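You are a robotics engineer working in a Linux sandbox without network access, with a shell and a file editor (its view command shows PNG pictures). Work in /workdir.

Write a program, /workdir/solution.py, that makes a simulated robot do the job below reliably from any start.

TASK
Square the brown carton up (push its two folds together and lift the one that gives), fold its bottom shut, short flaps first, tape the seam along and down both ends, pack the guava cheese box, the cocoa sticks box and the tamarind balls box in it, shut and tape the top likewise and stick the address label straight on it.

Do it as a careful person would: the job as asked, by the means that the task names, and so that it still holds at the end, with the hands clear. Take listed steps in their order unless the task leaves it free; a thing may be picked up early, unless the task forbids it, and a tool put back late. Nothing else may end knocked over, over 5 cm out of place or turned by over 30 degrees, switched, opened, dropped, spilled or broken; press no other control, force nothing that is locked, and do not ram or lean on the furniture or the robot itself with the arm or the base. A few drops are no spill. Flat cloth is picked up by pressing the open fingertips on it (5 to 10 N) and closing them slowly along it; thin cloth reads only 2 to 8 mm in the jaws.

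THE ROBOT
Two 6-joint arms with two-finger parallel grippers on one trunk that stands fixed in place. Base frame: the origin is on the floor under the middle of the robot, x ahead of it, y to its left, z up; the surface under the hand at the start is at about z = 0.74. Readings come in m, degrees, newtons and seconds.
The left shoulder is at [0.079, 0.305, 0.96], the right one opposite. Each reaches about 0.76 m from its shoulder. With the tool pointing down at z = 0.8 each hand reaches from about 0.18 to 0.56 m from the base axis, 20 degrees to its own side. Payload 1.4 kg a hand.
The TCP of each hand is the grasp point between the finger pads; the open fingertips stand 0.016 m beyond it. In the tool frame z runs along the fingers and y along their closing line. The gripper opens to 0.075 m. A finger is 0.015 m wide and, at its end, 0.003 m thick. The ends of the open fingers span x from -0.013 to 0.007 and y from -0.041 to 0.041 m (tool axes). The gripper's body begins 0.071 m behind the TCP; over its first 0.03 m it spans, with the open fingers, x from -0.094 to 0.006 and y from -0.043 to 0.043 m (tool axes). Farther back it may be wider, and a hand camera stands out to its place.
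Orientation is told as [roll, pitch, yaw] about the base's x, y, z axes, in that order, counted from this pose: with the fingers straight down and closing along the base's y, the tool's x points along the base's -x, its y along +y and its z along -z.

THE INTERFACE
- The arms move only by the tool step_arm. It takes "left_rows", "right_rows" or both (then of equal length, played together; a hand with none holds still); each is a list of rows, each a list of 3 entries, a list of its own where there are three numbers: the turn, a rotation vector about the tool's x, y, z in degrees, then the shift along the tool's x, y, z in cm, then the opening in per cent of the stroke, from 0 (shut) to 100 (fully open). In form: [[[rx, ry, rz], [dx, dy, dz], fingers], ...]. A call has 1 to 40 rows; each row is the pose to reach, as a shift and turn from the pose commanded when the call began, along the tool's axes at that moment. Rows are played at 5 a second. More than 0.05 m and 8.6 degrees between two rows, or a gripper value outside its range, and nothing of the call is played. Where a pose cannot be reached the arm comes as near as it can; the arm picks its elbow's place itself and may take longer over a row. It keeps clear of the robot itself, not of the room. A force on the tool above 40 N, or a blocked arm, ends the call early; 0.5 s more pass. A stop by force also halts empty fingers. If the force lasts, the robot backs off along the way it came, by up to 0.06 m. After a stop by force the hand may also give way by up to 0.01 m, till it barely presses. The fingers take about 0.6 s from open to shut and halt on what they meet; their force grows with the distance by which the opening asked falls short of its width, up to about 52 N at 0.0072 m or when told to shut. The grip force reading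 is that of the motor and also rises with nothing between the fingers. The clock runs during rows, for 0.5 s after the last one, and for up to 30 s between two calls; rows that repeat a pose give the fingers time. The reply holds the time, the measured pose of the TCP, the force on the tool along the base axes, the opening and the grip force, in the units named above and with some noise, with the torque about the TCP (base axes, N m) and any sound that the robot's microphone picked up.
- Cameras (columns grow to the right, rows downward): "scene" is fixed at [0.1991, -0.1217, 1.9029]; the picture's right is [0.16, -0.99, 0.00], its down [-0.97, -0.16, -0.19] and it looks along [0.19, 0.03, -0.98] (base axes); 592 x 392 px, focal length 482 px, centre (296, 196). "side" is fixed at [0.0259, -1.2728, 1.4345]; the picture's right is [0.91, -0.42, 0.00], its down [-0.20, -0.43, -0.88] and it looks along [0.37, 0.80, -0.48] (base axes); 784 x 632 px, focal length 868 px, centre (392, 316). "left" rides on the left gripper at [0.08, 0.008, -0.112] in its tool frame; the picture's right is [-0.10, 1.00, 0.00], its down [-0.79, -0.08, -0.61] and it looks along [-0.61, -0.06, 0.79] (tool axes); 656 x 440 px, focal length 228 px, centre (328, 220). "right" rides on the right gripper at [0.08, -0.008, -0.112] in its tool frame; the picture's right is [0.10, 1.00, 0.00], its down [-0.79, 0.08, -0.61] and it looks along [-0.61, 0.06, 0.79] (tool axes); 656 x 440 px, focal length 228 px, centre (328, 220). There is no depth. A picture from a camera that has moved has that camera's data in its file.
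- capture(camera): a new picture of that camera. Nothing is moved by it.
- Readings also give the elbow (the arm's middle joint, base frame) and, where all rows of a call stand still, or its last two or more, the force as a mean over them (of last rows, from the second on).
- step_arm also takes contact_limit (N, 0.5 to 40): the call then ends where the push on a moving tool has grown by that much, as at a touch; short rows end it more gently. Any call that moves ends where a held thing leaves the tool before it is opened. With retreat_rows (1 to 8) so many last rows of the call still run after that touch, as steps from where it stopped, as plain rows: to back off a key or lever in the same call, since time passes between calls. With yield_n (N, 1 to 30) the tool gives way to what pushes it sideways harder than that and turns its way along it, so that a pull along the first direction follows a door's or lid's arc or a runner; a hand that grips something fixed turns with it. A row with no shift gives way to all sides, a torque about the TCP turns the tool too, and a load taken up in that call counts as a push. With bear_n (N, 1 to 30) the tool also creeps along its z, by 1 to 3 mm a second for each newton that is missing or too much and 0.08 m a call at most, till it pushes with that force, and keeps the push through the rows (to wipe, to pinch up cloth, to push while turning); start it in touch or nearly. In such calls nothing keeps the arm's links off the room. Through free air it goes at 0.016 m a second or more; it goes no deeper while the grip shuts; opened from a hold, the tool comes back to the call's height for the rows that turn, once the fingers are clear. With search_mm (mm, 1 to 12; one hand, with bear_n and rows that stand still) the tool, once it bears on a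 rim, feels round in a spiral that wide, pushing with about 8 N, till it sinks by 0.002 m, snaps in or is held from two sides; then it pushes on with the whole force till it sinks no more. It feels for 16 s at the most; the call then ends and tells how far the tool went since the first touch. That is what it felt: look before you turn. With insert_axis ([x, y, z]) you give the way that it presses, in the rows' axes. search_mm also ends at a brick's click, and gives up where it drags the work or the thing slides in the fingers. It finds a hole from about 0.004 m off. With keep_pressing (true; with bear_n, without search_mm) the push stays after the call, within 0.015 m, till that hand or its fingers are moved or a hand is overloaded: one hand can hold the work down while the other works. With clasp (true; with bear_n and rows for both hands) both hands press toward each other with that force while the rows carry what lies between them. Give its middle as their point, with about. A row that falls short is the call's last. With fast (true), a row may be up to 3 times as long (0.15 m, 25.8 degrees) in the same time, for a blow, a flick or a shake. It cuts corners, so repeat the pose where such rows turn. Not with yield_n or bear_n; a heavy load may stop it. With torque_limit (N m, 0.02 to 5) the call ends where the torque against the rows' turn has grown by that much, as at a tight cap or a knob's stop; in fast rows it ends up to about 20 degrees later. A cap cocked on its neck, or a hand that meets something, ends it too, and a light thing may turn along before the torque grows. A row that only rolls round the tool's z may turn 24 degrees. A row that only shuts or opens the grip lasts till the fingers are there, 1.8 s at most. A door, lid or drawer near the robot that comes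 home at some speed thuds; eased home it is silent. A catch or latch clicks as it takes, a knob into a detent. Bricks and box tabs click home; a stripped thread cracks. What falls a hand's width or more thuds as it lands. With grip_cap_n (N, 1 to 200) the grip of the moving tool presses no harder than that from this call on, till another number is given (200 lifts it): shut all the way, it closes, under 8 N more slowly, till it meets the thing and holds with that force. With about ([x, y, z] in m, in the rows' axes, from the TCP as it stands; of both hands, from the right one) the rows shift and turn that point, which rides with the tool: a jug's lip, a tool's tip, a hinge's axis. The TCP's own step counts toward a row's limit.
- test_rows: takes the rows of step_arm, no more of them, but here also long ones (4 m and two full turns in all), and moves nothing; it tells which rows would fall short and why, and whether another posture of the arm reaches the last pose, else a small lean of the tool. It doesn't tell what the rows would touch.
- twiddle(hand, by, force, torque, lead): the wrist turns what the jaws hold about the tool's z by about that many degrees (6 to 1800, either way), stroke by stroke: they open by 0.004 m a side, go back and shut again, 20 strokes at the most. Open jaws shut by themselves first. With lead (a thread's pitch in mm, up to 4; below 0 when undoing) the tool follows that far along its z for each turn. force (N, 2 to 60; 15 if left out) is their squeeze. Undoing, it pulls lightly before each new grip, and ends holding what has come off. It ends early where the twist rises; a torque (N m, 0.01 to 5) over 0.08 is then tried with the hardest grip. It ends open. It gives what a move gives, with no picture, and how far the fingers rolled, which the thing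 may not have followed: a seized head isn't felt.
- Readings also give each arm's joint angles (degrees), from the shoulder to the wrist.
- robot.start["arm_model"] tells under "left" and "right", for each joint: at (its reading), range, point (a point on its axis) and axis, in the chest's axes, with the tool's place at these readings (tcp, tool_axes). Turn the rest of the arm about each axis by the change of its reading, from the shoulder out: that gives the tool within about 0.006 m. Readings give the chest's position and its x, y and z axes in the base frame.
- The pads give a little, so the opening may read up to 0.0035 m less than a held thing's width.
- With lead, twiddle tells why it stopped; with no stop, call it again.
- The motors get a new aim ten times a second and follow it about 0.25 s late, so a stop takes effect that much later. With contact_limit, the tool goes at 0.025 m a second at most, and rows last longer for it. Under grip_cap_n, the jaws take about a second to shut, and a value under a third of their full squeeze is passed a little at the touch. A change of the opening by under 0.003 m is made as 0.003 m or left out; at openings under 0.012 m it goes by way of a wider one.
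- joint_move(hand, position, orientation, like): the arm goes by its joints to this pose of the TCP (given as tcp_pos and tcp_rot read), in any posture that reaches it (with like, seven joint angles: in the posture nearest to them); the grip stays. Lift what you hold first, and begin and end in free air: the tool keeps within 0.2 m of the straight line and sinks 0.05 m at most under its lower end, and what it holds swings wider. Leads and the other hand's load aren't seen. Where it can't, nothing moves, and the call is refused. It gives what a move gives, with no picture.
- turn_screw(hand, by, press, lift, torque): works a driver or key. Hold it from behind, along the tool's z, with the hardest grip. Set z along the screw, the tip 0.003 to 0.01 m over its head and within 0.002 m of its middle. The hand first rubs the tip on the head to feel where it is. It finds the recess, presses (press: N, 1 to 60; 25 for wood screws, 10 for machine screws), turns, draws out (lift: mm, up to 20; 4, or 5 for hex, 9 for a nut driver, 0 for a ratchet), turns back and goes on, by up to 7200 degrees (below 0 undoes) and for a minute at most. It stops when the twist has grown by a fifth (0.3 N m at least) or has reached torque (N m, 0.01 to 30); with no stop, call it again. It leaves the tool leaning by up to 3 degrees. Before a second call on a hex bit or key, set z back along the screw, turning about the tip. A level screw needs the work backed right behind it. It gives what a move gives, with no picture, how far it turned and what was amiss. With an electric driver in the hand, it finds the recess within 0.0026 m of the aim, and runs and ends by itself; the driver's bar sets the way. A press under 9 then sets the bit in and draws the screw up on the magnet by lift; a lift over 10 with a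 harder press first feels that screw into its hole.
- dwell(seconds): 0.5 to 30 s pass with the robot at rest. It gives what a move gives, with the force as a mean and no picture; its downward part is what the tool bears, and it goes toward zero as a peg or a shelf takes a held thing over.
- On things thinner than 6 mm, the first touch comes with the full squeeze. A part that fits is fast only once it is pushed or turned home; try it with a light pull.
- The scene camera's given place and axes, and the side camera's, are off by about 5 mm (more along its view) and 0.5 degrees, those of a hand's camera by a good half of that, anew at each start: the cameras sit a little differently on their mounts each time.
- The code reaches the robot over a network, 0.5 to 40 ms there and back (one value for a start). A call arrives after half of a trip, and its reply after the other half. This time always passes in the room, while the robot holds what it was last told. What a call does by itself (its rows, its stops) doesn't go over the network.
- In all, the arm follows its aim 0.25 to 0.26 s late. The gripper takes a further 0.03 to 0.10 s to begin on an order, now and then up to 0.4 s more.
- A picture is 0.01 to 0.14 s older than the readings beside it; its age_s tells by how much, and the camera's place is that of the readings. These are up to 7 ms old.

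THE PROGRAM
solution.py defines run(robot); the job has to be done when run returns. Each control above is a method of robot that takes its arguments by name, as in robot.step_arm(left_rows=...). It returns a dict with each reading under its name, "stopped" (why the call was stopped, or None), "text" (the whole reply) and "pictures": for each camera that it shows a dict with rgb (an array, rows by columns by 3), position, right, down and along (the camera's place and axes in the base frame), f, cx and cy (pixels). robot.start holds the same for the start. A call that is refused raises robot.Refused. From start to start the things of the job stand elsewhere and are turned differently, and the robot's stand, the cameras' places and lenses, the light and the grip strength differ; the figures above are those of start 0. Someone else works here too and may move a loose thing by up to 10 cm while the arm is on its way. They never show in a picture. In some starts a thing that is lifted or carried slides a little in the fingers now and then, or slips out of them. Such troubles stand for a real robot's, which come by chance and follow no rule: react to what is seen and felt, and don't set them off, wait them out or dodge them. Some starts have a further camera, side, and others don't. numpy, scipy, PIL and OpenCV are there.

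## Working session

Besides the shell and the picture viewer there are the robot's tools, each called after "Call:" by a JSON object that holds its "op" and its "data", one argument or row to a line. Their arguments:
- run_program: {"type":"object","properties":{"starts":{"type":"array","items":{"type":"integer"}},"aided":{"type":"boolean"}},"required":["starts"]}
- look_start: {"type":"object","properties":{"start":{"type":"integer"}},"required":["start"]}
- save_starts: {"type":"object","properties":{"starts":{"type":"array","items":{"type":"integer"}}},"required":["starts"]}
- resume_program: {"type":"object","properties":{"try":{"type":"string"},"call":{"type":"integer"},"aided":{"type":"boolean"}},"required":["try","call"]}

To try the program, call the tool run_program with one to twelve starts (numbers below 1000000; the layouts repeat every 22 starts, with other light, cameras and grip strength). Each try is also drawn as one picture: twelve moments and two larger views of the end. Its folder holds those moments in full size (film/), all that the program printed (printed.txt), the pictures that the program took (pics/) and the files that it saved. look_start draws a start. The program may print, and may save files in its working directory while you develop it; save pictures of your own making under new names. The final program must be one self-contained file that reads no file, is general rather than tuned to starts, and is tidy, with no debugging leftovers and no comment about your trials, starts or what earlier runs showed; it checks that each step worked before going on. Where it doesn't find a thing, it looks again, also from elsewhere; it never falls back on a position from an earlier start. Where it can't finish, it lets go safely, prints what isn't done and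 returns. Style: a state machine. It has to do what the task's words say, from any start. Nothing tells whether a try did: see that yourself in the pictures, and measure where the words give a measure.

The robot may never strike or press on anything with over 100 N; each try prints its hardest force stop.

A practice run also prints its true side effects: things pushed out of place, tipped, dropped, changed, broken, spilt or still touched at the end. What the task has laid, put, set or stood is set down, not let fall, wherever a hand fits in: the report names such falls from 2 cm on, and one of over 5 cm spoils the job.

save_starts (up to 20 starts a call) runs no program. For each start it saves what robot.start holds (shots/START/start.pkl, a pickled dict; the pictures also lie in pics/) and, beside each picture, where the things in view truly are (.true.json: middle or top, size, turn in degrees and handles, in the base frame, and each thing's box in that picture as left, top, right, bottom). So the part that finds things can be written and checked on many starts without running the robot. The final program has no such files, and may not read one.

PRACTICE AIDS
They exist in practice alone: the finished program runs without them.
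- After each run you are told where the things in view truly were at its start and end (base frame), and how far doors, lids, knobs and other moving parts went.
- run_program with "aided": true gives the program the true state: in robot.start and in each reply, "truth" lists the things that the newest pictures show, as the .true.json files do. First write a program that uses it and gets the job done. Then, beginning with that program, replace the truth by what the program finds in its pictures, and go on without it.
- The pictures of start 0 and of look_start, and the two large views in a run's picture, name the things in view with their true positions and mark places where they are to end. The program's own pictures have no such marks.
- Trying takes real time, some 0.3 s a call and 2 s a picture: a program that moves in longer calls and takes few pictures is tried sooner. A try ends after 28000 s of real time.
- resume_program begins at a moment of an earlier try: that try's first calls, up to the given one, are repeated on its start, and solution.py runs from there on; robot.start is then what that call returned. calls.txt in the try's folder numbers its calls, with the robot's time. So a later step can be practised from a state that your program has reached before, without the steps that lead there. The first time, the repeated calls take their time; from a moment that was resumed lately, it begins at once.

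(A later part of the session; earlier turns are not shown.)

View /workdir/tmp/a.png

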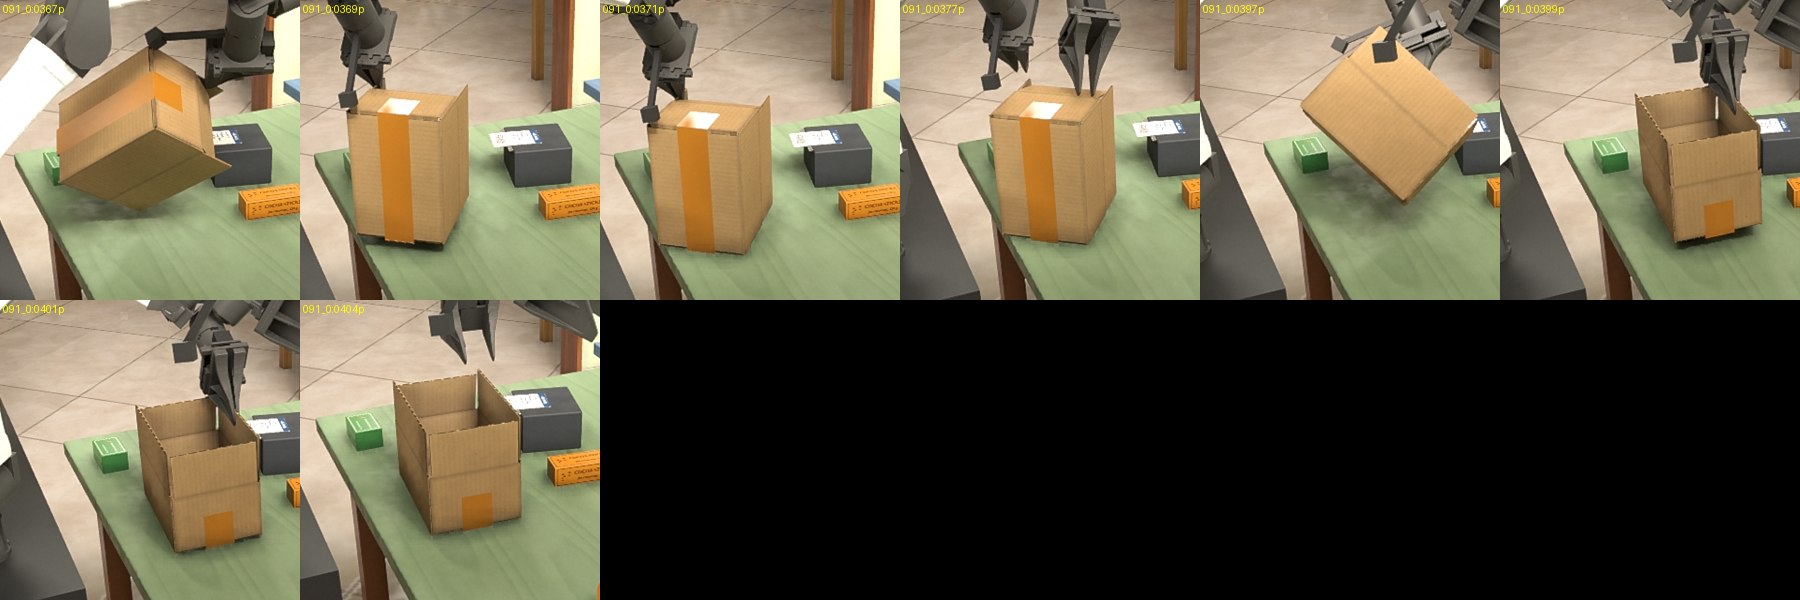

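```bash
cd /workdir && cat parts/d_vision.py
```

```text
# ------------------------------------------------------------------------------ vision

# Tints as log(red / green) and log(blue / green), counted from the table's own.
TINTS = {'table': [(0, 0), (-0.02, -0.1)],
         'card': [(0.36, -0.12), (0.31, -0.04), (0.42, -0.28)],
         'orange': [(0.55, -0.55), (0.62, -1.0), (0.7, -1.6)],
         'pink': [(0.45, 0.25), (0.68, 0.29), (0.95, 0.36)],
         'red': [(0.95, 0.12), (1.4, 0.05)],
         'green': [(-0.17, -0.06), (-0.3, -0.22), (-0.55, -0.4)],
         'grey': [(0.12, 0.24), (0.19, 0.17)],
         'blue': [(-0.15, 0.5)]}
COLOURS = list(TINTS) + ['white']
FINGERTIPS = np.array([(0.005, -0.0394, 0.016), (0.005, 0.0394, 0.016)])


class Mount:
    """The calibration of a fixed camera: its shift and its turn."""

    def __init__(self):
        self.x = np.zeros(6)
        self.sigma = np.array([0.005, 0.005, 0.01, 0.5, 0.5, 0.5])


class View:
    """One picture, sorted into colours, with the camera's pose and the arms' bulk at that time."""

    def __init__(self, picture, owner, arms, table_tints):
        self.rgb, self.owner = np.asarray(picture['rgb']), owner
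        self.size = self.rgb.shape[:2]
        self.focal, self.centre = picture['f'], np.array([picture['cx'], picture['cy']]) - 0.5
        axes = np.column_stack([picture['right'], picture['down'], picture['along']])
        self.told = Pose(picture['position'], Rotation.from_matrix(axes).as_matrix())
        self.postures = {arm: (arm.joints(arm.footing.inverse() @ arm.pose) - arm.x[:6], arm.opening)
                         for arm in arms}
        if owner in arms:
            self.told = owner.reading.inverse() @ self.told
        self.colour = self.sort_colours(table_tints.setdefault(owner, []))
        self.robot = None
        self.mask_robot()

    @property
    def mount(self):
        return self.told @ Pose(self.owner.x[-6:-3], rotation(self.owner.x[-3:]))

    @property
    def pose(self):
        if self.owner not in self.postures:
            return self.mount
        arm = self.owner
        return arm.footing @ arm.tool(self.postures[arm][0] + arm.x[:6]) @ self.mount

    def project(self, points, pose=None):
        """The pixels of points, and their depths."""
        local = (pose or self.pose).inverse() @ points
        depth = local[..., 2]
        return self.centre + self.focal * local[..., :2] / np.maximum(depth, 0.01)[..., None], depth

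    def on_table(self, pixels):
        """Where the rays of pixels meet the table's plane."""
        pose = self.pose
        rays = np.c_[(pixels - self.centre) / self.focal, np.ones(len(pixels))] @ pose.R.T
        return pose.p + rays * (TABLE - pose.p[2]) / np.minimum(rays[:, 2:], -1e-3)

    def sort_colours(self, known_tints):
        logs = np.log(cv2.GaussianBlur(self.rgb.astype(np.float32), (0, 0), 0.7) + 4)
        tint = logs[..., [0, 2, 1]] - logs[..., 1:2] * (1, 1, 0)
        rows, columns = np.mgrid[:self.size[0]:4, :self.size[1]:4].reshape(2, -1)
        sample, spots = tint[rows, columns], self.on_table(np.c_[columns, rows])
        green = ((np.abs(spots[:, :2] - (0.45, -0.2)) < (0.14, 0.45)).all(1)
                 & (sample[:, 0] < 0.01) & (sample[:, :2].sum(1) < -0.18))
        if green.sum() > 150:
            known_tints.append(np.median(sample[green], 0))
        if not known_tints:
            return np.full(self.size, COLOURS.index('blue'))
        tint -= np.median(known_tints, 0)
        kinds = [(k, shade) for k, shades in enumerate(TINTS.values()) for shade in shades]
        distances = [(tint[..., 0] - u) ** 2 + 0.6 * (tint[..., 1] - v) ** 2 for _, (u, v) in kinds]
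        colour = np.array([k for k, _ in kinds])[np.argmin(distances, 0)]
        colour[(colour == COLOURS.index('grey')) & (tint[..., 2] > 0.05)] = COLOURS.index('white')
        return colour.astype(np.uint8)

    def shows(self, colour):
        return (self.colour == COLOURS.index(colour)).astype(np.uint8)

    def mask_robot(self):
        self.robot = np.zeros(self.size, np.uint8)
        for arm, (q, opening) in self.postures.items():
            balls = arm.balls(q + arm.x[:6], opening)
            for pixel, depth, radius in zip(*self.project(balls[:, :3]), balls[:, 3]):
                if depth > radius + 0.03:
                    slant = math.hypot(self.focal, norm(pixel - self.centre))
                    cv2.circle(self.robot, pixel.round().astype(int).tolist(),
                               int(slant * (radius + 0.004) / depth) + 2, 1, -1)

    def draw(self, blocks):
        """The blocks' silhouette, and the edges of their outlines as pairs of corner numbers."""
        mask, edges = np.zeros(self.size, np.uint8), []
        for k, (pixels, depths) in enumerate(zip(*self.project(blocks))):
            if depths.min() > 0.02:
                hull = cv2.convexHull(pixels.astype(np.float32), returnPoints=False).ravel()
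                cv2.fillConvexPoly(mask, (pixels[hull] * 16).round().astype(np.int32), 1, shift=4)
                edges += zip(8 * k + hull, 8 * k + np.roll(hull, -1))
        return mask, np.array(edges, int).reshape(-1, 2)

    def evidence(self, thing, others):
        """Per pixel: 1 in the thing's colours, -1 in others, 0 where something may hide it."""
        weights = np.array([thing.colours.get(name, -1) for name in COLOURS], np.float32)
        hidden = self.robot.copy()
        for other in others:
            hidden |= cv2.dilate(self.draw(other.bulk())[0], np.ones((3, 3)))
        return weights[self.colour] * (1 - hidden)

    def outline(self, thing):
        """Pixels round a thing's silhouette, as a function that follows the thing, and their normals."""
        mask, edges = self.draw(thing.blocks())
        corners = self.project(thing.blocks().reshape(-1, 3))[0]
        counts = np.minimum(norm(corners[edges[:, 1]] - corners[edges[:, 0]]) / 3, 25).astype(int)
        first, last = np.repeat(edges, counts, 0).T
        share = np.concatenate([[]] + [(np.arange(n) + 0.5) / n for n in counts])[:, None]
        outward = unit(corners[last] - corners[first])[:, ::-1] * (1, -1)

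        def samples():
            points = thing.blocks().reshape(-1, 3)
            return self.project(points[first] * (1 - share) + points[last] * share)[0]

        outer = look_up(mask, samples() + 2 * outward) == 0
        return lambda: samples()[outer], outward[outer]

    def outline_term(self, thing, evidence, reach):
        """Match the thing's outline to colour steps within reach; gives the misfit's function."""
        samples, outward = self.outline(thing)
        pixels = samples()
        steps = np.arange(-reach - 3, reach + 3) + 0.5
        profile = look_up(evidence, pixels[:, None] + steps[:, None] * outward[:, None])
        windows = np.lib.stride_tricks.sliding_window_view(profile, 6, axis=1)
        contrast = windows @ np.repeat([1 / 6, -1 / 6], 3)
        offsets = np.arange(-reach, reach + 1)
        best = (contrast - 0.15 * np.abs(offsets) / reach).argmax(1)
        each = np.arange(len(best))
        found = pixels + outward * (offsets[best] + windows[each, best].sum(1) / 2)[:, None]
        good = contrast[each, best] > 0.65
        if good.sum() < 4:
            return None
        return lambda: ((samples() - found) * outward).sum(1)[good]


def look_up(image, pixels):
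    """Interpolate an image at a row or at rows of pixels; 0 outside of it."""
    if not pixels.size:
        return np.zeros(pixels.shape[:-1])
    rows = pixels.astype(np.float32).reshape(-1, *pixels.shape[-2:])
    return cv2.remap(image, rows, None, cv2.INTER_LINEAR).reshape(pixels.shape[:-1])


def improve(priors, terms, tolerance):
    """One robust Gauss-Newton step on the x of all that priors names.

    Each term is a function that gives misfits in pixels, with what it depends on.
    """
    slots = [(item, k) for item in priors for k in np.flatnonzero(item.sigma)]
    normal = np.eye(len(slots))
    slope = np.array([(item.x[k] - priors[item][k]) / item.sigma[k] for item, k in slots])
    for function, depends in terms:
        misfit = function()
        jacobian = np.zeros((len(misfit), len(slots)))
        for column, (item, k) in enumerate(slots):
            if item in depends:
                item.x[k] += 1e-3 * item.sigma[k]
                jacobian[:, column] = (function() - misfit) / 1e-3
                item.x[k] -= 1e-3 * item.sigma[k]
        weighted = jacobian.T / (tolerance + misfit ** 2 / tolerance) ** 2
        normal += weighted @ jacobian
        slope += weighted @ misfit
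    for (item, k), step in zip(slots, np.linalg.solve(normal, slope)):
        item.x[k] -= step * item.sigma[k]


def fit(priors, evidence, reaches, extra_terms=()):
    """Fit outlines from coarse to fine; evidence holds an image for each (thing, view)."""
    for reach in reaches:
        terms = [(view.outline_term(thing, image, reach), (thing, view.owner))
                 for (thing, view), image in evidence.items()]
        improve(priors, [term for term in terms if term[0]] + list(extra_terms), reach / 2.5)


def inner_points(thing, count=90):
    """Points spread through the thing, in its own frame."""
    random, parts = np.random.default_rng(0), thing.shape()
    edges = parts[:, [4, 2, 1]] - parts[:, :1]
    volumes = norm(edges).prod(1)
    chosen = random.choice(len(parts), count, p=volumes / volumes.sum())
    return parts[chosen, 0] + np.einsum('ni,nij->nj', random.random((count, 3)), edges[chosen])


def agreement(evidence, points):
    """How well each point of some rows of points lies in the thing's colours, from -1 to 1."""
    total, seen = 0, 0
    for (_, view), image in evidence.items():
        pixels, depths = view.project(points)
        values = look_up(image, pixels) * (depths > 0.03)
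        total, seen = total + values, seen + np.abs(values)
    return total / np.maximum(seen, 1)


def outline_match(evidence, slack=3):
    """The share of the outline in view that has the thing's colours inside and others outside."""
    matches, seen = 0, 10
    for (thing, view), image in evidence.items():
        samples, outward = view.outline(thing)
        inside, outside = (look_up(image, samples() + step * outward) for step in (-slack, slack))
        matches += ((inside > 0.4) & (outside < -0.4)).sum()
        seen += (np.abs(inside * outside) > 0.16).sum()
    return matches / seen


def is_there(thing, evidence):
    """Whether the pictures speak for the thing's place, and little against it."""
    votes = agreement(evidence, thing.pose @ inner_points(thing)[None])
    return (votes > 0.2).mean() > max(0.25, 3 * (votes < -0.2).mean())


def search(thing, evidence, spots, yaws):
    """Put the thing at the spot and the yaw that agree best with the pictures."""
    points = inner_points(thing)
    scores = np.array([agreement(evidence, spots[:, None] + points @ rz(yaw).T).mean(1) for yaw in yaws])
    k, spot = np.unravel_index(scores.argmax(), scores.shape)
    thing.put(Pose(spots[spot], rz(yaws[k])))


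def grid(centre, half_x, half_y, step):
    """Spots on the table round a centre."""
    x, y = np.mgrid[-half_x:half_x + 1e-6:step, -half_y:half_y + 1e-6:step].reshape(2, -1)
    return np.c_[x + centre[0], y + centre[1], np.full(len(x), TABLE)]


def fingertip_term(views):
    """Ties a hand's camera to the open fingers, whose tips stand still in all of its pictures."""
    view = views[0]
    shade = np.median([other.rgb[..., 1] for other in views], 0).astype(np.float32)
    patch = np.dstack(np.meshgrid(np.arange(-20, 20, 0.25), np.arange(-16, 32, 0.25)))
    tips = []
    for expected in view.project(FINGERTIPS, view.told)[0]:
        values = look_up(shade, expected + patch)
        dark, light = np.percentile(values, 4), np.median(values[:80])
        if dark > 0.75 * light:
            raise Trouble(f'the {view.owner.name} camera does not show the fingers')
        finger = (expected + patch)[largest_patch(values < (dark + light) / 2)]
        top = finger[:, 1].min()
        tips.append((finger[finger[:, 1] < top + 2, 0].mean(), top))
    return lambda: np.tile((view.project(FINGERTIPS, view.mount)[0] - tips).ravel(), 10), (view.owner,)
```

```bash
cd /workdir; ls; wc -l parts/*.py; cat parts/c_things.py
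```

```text
D
G
L
M
R
__pycache__
body.py
build.py
cfg.json
crop.py
dev.py
dry.py
ed.py
exp.py
feas.py
harness.py
job.py
kin.py
lay
layout.py
map.py
mklay.py
mont.py
parts
pics
rig.py
runs
shots
solution.py
start0
syn
tmp
vis.py
  170 parts/a_geometry.py
  147 parts/b_arm.py
  203 parts/c_things.py
  250 parts/d_vision.py
  121 parts/e_world.py
  205 parts/f_rig.py
  329 parts/g_skills.py
  472 parts/h_job.py
 1897 total
# ------------------------------------------------------------------------------ the things

class Thing:
    """A thing on the table, made of cuboids. x begins with its place and yaw."""

    period = 180

    def __init__(self, name, colours, parts=None):
        self.name, self.colours, self.parts = name, colours, parts
        self.x = np.zeros(3)
        self.sigma = np.array([0.03, 0.03, 15.0])
        self.on_table = False

    @property
    def pose(self):
        return Pose((self.x[0], self.x[1], TABLE), rz(self.x[2]))

    def put(self, pose):
        self.x[:3] = *pose.p[:2], pose.yaw

    def shape(self):
        return self.parts

    def blocks(self):
        return self.pose @ self.shape()

    def bulk(self):
        """The cuboids that the arms keep clear of."""
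        return self.blocks()


class Box(Thing):
    def __init__(self, name, colours, size, weight=0.0):
        length, width, height = self.size = size
        self.weight = weight
        self.balls = np.vstack([beads(((height - length) / 2, y, height / 2), ((length - height) / 2, y, height / 2),
                                      height / 2, 4) for y in ((height - width) / 2, (width - height) / 2)])
        corners = block((-length / 2, -width / 2, 0), (length / 2, width / 2, height))
        super().__init__(name, colours, corners[None])

    def grip(self, turn, lean=0, cant=0, raised_for=0, offset=0.0):
        """A tool pose across the box, leaning along it and canted to one side."""
        height = 0.021 + 0.0006 * max(abs(cant), abs(raised_for))
        return Pose(R=rz(turn)) @ Pose((-offset, 0, height), rx(cant) @ aim(0, 90 - lean))


class Gun(Thing):
    """The tape gun on its side: the handle toward -x, the roller toward +x."""

    period = 360
    MIDDLE = 0.029
    HUB = np.array([0.038, 0.0075, 0])
    ROLLER = np.array([0.1415, -0.0505, MIDDLE])
    RADIUS = 0.012
    HANDLE_WIDTH = 0.019
    GRIP = Pose((-0.04, -0.017, 0.024), aim(180, 90))
    SLIDING_GRIPS = [Pose((x, -0.017, 0.028), aim(0, dip)) for x, dip in ((-0.08, 90), (-0.07, 75), (-0.11, 90), (-0.1, 65))]
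    weight = 3.5
    BALLS = np.vstack([beads((-0.14, -0.017, MIDDLE), (-0.03, -0.017, MIDDLE), 0.019, 5),
                       beads((0.1, -0.03, MIDDLE), (0.135, -0.046, MIDDLE), 0.022, 2)])

    def __init__(self):
        handle = block((-0.153, -0.027, 0.013), (-0.02, -0.008, 0.045))
        slat = block((-0.054, -0.0107, 0.004), (0.054, 0.0107, 0.054))
        roll = [Pose(self.HUB, rz(22.5 * k)) @ slat for k in range(8)]
        self.balls = np.vstack([self.BALLS] + [(*(self.HUB + rz(60 * k) @ (0.03, 0, self.MIDDLE)), 0.025)
                                               for k in range(6)])
        super().__init__('tape gun', {'red': 1, 'orange': 1, 'pink': 0.8, 'card': 0.8},
                         np.array([handle] + roll))

    def bulk(self):
        head = block((0.08, -0.063, 0), (0.154, 0, 0.056))
        return self.pose @ np.array([head, self.parts[0], *self.parts[1::2]])


class Label(Thing):
    """The white part of the label on its feeder; its free end lies toward -x."""

    LENGTH, HEIGHT = 0.09, 0.075

    def __init__(self):
        sheet = block((-0.045, -0.03, self.HEIGHT - 0.0002), (0.033, 0.03, self.HEIGHT + 0.0002))
        super().__init__('address label', {'white': 1}, sheet[None])
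        self.sigma = np.array([0.003, 0.003, 0.3])


class Carton(Thing):
    """The carton, standing with its seam along x or lying on one of its walls, the bed.

    x holds the place and the yaw, the angle between the front and the left wall, and the angles
    by which the four upper and the four lower flaps are folded in. Of a lying carton, the upper
    flaps are those toward -y.
    """

    LENGTH, WIDTH, HEIGHT, FLAP, CARD = 0.21, 0.14, 0.101, 0.0713, 0.0036
    LEFT, FRONT, RIGHT, BACK = range(4)

    def __init__(self):
        super().__init__('brown carton', {'card': 1, 'orange': 0.8})
        self.x = np.r_[0, 0, 0, 2.0, np.zeros(8)]
        self.sigma = np.r_[self.sigma, np.zeros(9)]
        self.bed = self.FRONT

    @property
    def corner(self):
        return self.x[3]

    @property
    def upper(self):
        return self.x[4:8]

    @property
    def lower(self):
        return self.x[8:]

    def stance(self):
        """The frame in the middle of the four walls, seen from the carton's place on the table."""
        if self.bed is not None:
            frame = self.wall(self.bed)[0]
            return Pose((0, 0, self.CARD / 2 - frame.p @ frame.R[:, 0]), rx(90) @ rz(90) @ frame.R.T)
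        legs = self.FLAP * np.cos(np.radians(self.lower[1::2])).max()
        return Pose((0, 0, self.HEIGHT / 2 + max(legs, self.CARD)))

    @property
    def middle(self):
        return self.pose @ self.stance()

    @property
    def balls(self):
        return lattice(self.shape().min((0, 1)), self.shape().max((0, 1)), 0.04)

    @property
    def rim(self):
        return self.middle @ Pose(self.HEIGHT / 2 * UP)

    @property
    def roof(self):
        """The frame over the carton's place, as high as its walls reach."""
        return self.pose.raised(self.shape()[::3, :, 2].max())

    @property
    def base(self):
        """The middle of the wall that a lying carton rests on."""
        return self.pose @ Pose((-self.WIDTH / 2 * cos_sin(self.corner)[0], 0, 0))

    def shear(self, corner):
        """Note that the lying carton's walls have been swung to this angle."""
        self.put(self.base @ Pose((self.WIDTH / 2 * cos_sin(corner)[0], 0, 0)))
        self.x[3] = corner

    @classmethod
    def squared(cls):
        carton = cls()
        carton.shear(90)
        return carton

    def at(self, place):
        """The carton as it is, but on another place."""
        moved = copy.deepcopy(self)
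        moved.put(place)
        return moved

    def tumbled(self, bed):
        """The carton stood up, or else laid on a wall with its lower flaps named the upper ones."""
        after = copy.deepcopy(self)
        after.bed = bed
        if self.bed is None and bed is not None:
            after.x[3:] = 180 - self.corner, *self.lower[[0, 3, 2, 1]], *self.upper[[0, 3, 2, 1]]
        return after

    def name_sides(self, yaw):
        """Name the walls of the standing carton so that its yaw comes nearest to this one."""
        if abs(nearest(self.x[2], yaw, 360) - yaw) > 90:
            self.x[4:] = *np.roll(self.upper, 2), *np.roll(self.lower, 2)
        self.x[2] = nearest(self.x[2], yaw)

    def wall(self, k):
        """A wall's frame (x inward, z along the tube) in the middle's, and its half sizes."""
        c, s = cos_sin(self.corner)
        sign = 1 if k in (self.RIGHT, self.BACK) else -1
        if k % 2:
            frame = Pose(sign * self.WIDTH / 2 * np.array([c, s, 0]), rz(90 * k))
            halves = self.LENGTH / 2, self.HEIGHT / 2
        else:
            frame = Pose((sign * self.LENGTH / 2, 0, 0), rz(90 * k + self.corner - 90))
            halves = self.WIDTH / 2, self.HEIGHT / 2 - self.CARD
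        return frame @ Pose((-self.CARD / 2, 0, 0)), *halves

    def flap(self, k, angle):
        """The frame of an upper flap at an angle: on its hinge, x inward, z toward its edge."""
        frame, _, height = self.wall(k)
        return self.middle @ frame @ Pose(height * UP, ry(angle))

    def shape(self):
        stance, half, parts = self.stance(), self.CARD / 2, []
        for k in range(4):
            frame, width, height = self.wall(k)
            frame = stance @ frame
            flap = block((-half, 0.002 - width, 0), (half, width - 0.002, self.FLAP))
            parts += [frame @ block((-half, -width - half, -height), (half, width + half, height)),
                      frame @ Pose(height * UP, ry(self.upper[k])) @ flap,
                      frame @ Pose(-height * UP, ry(180 - self.lower[k])) @ flap]
        return np.array(parts)
```

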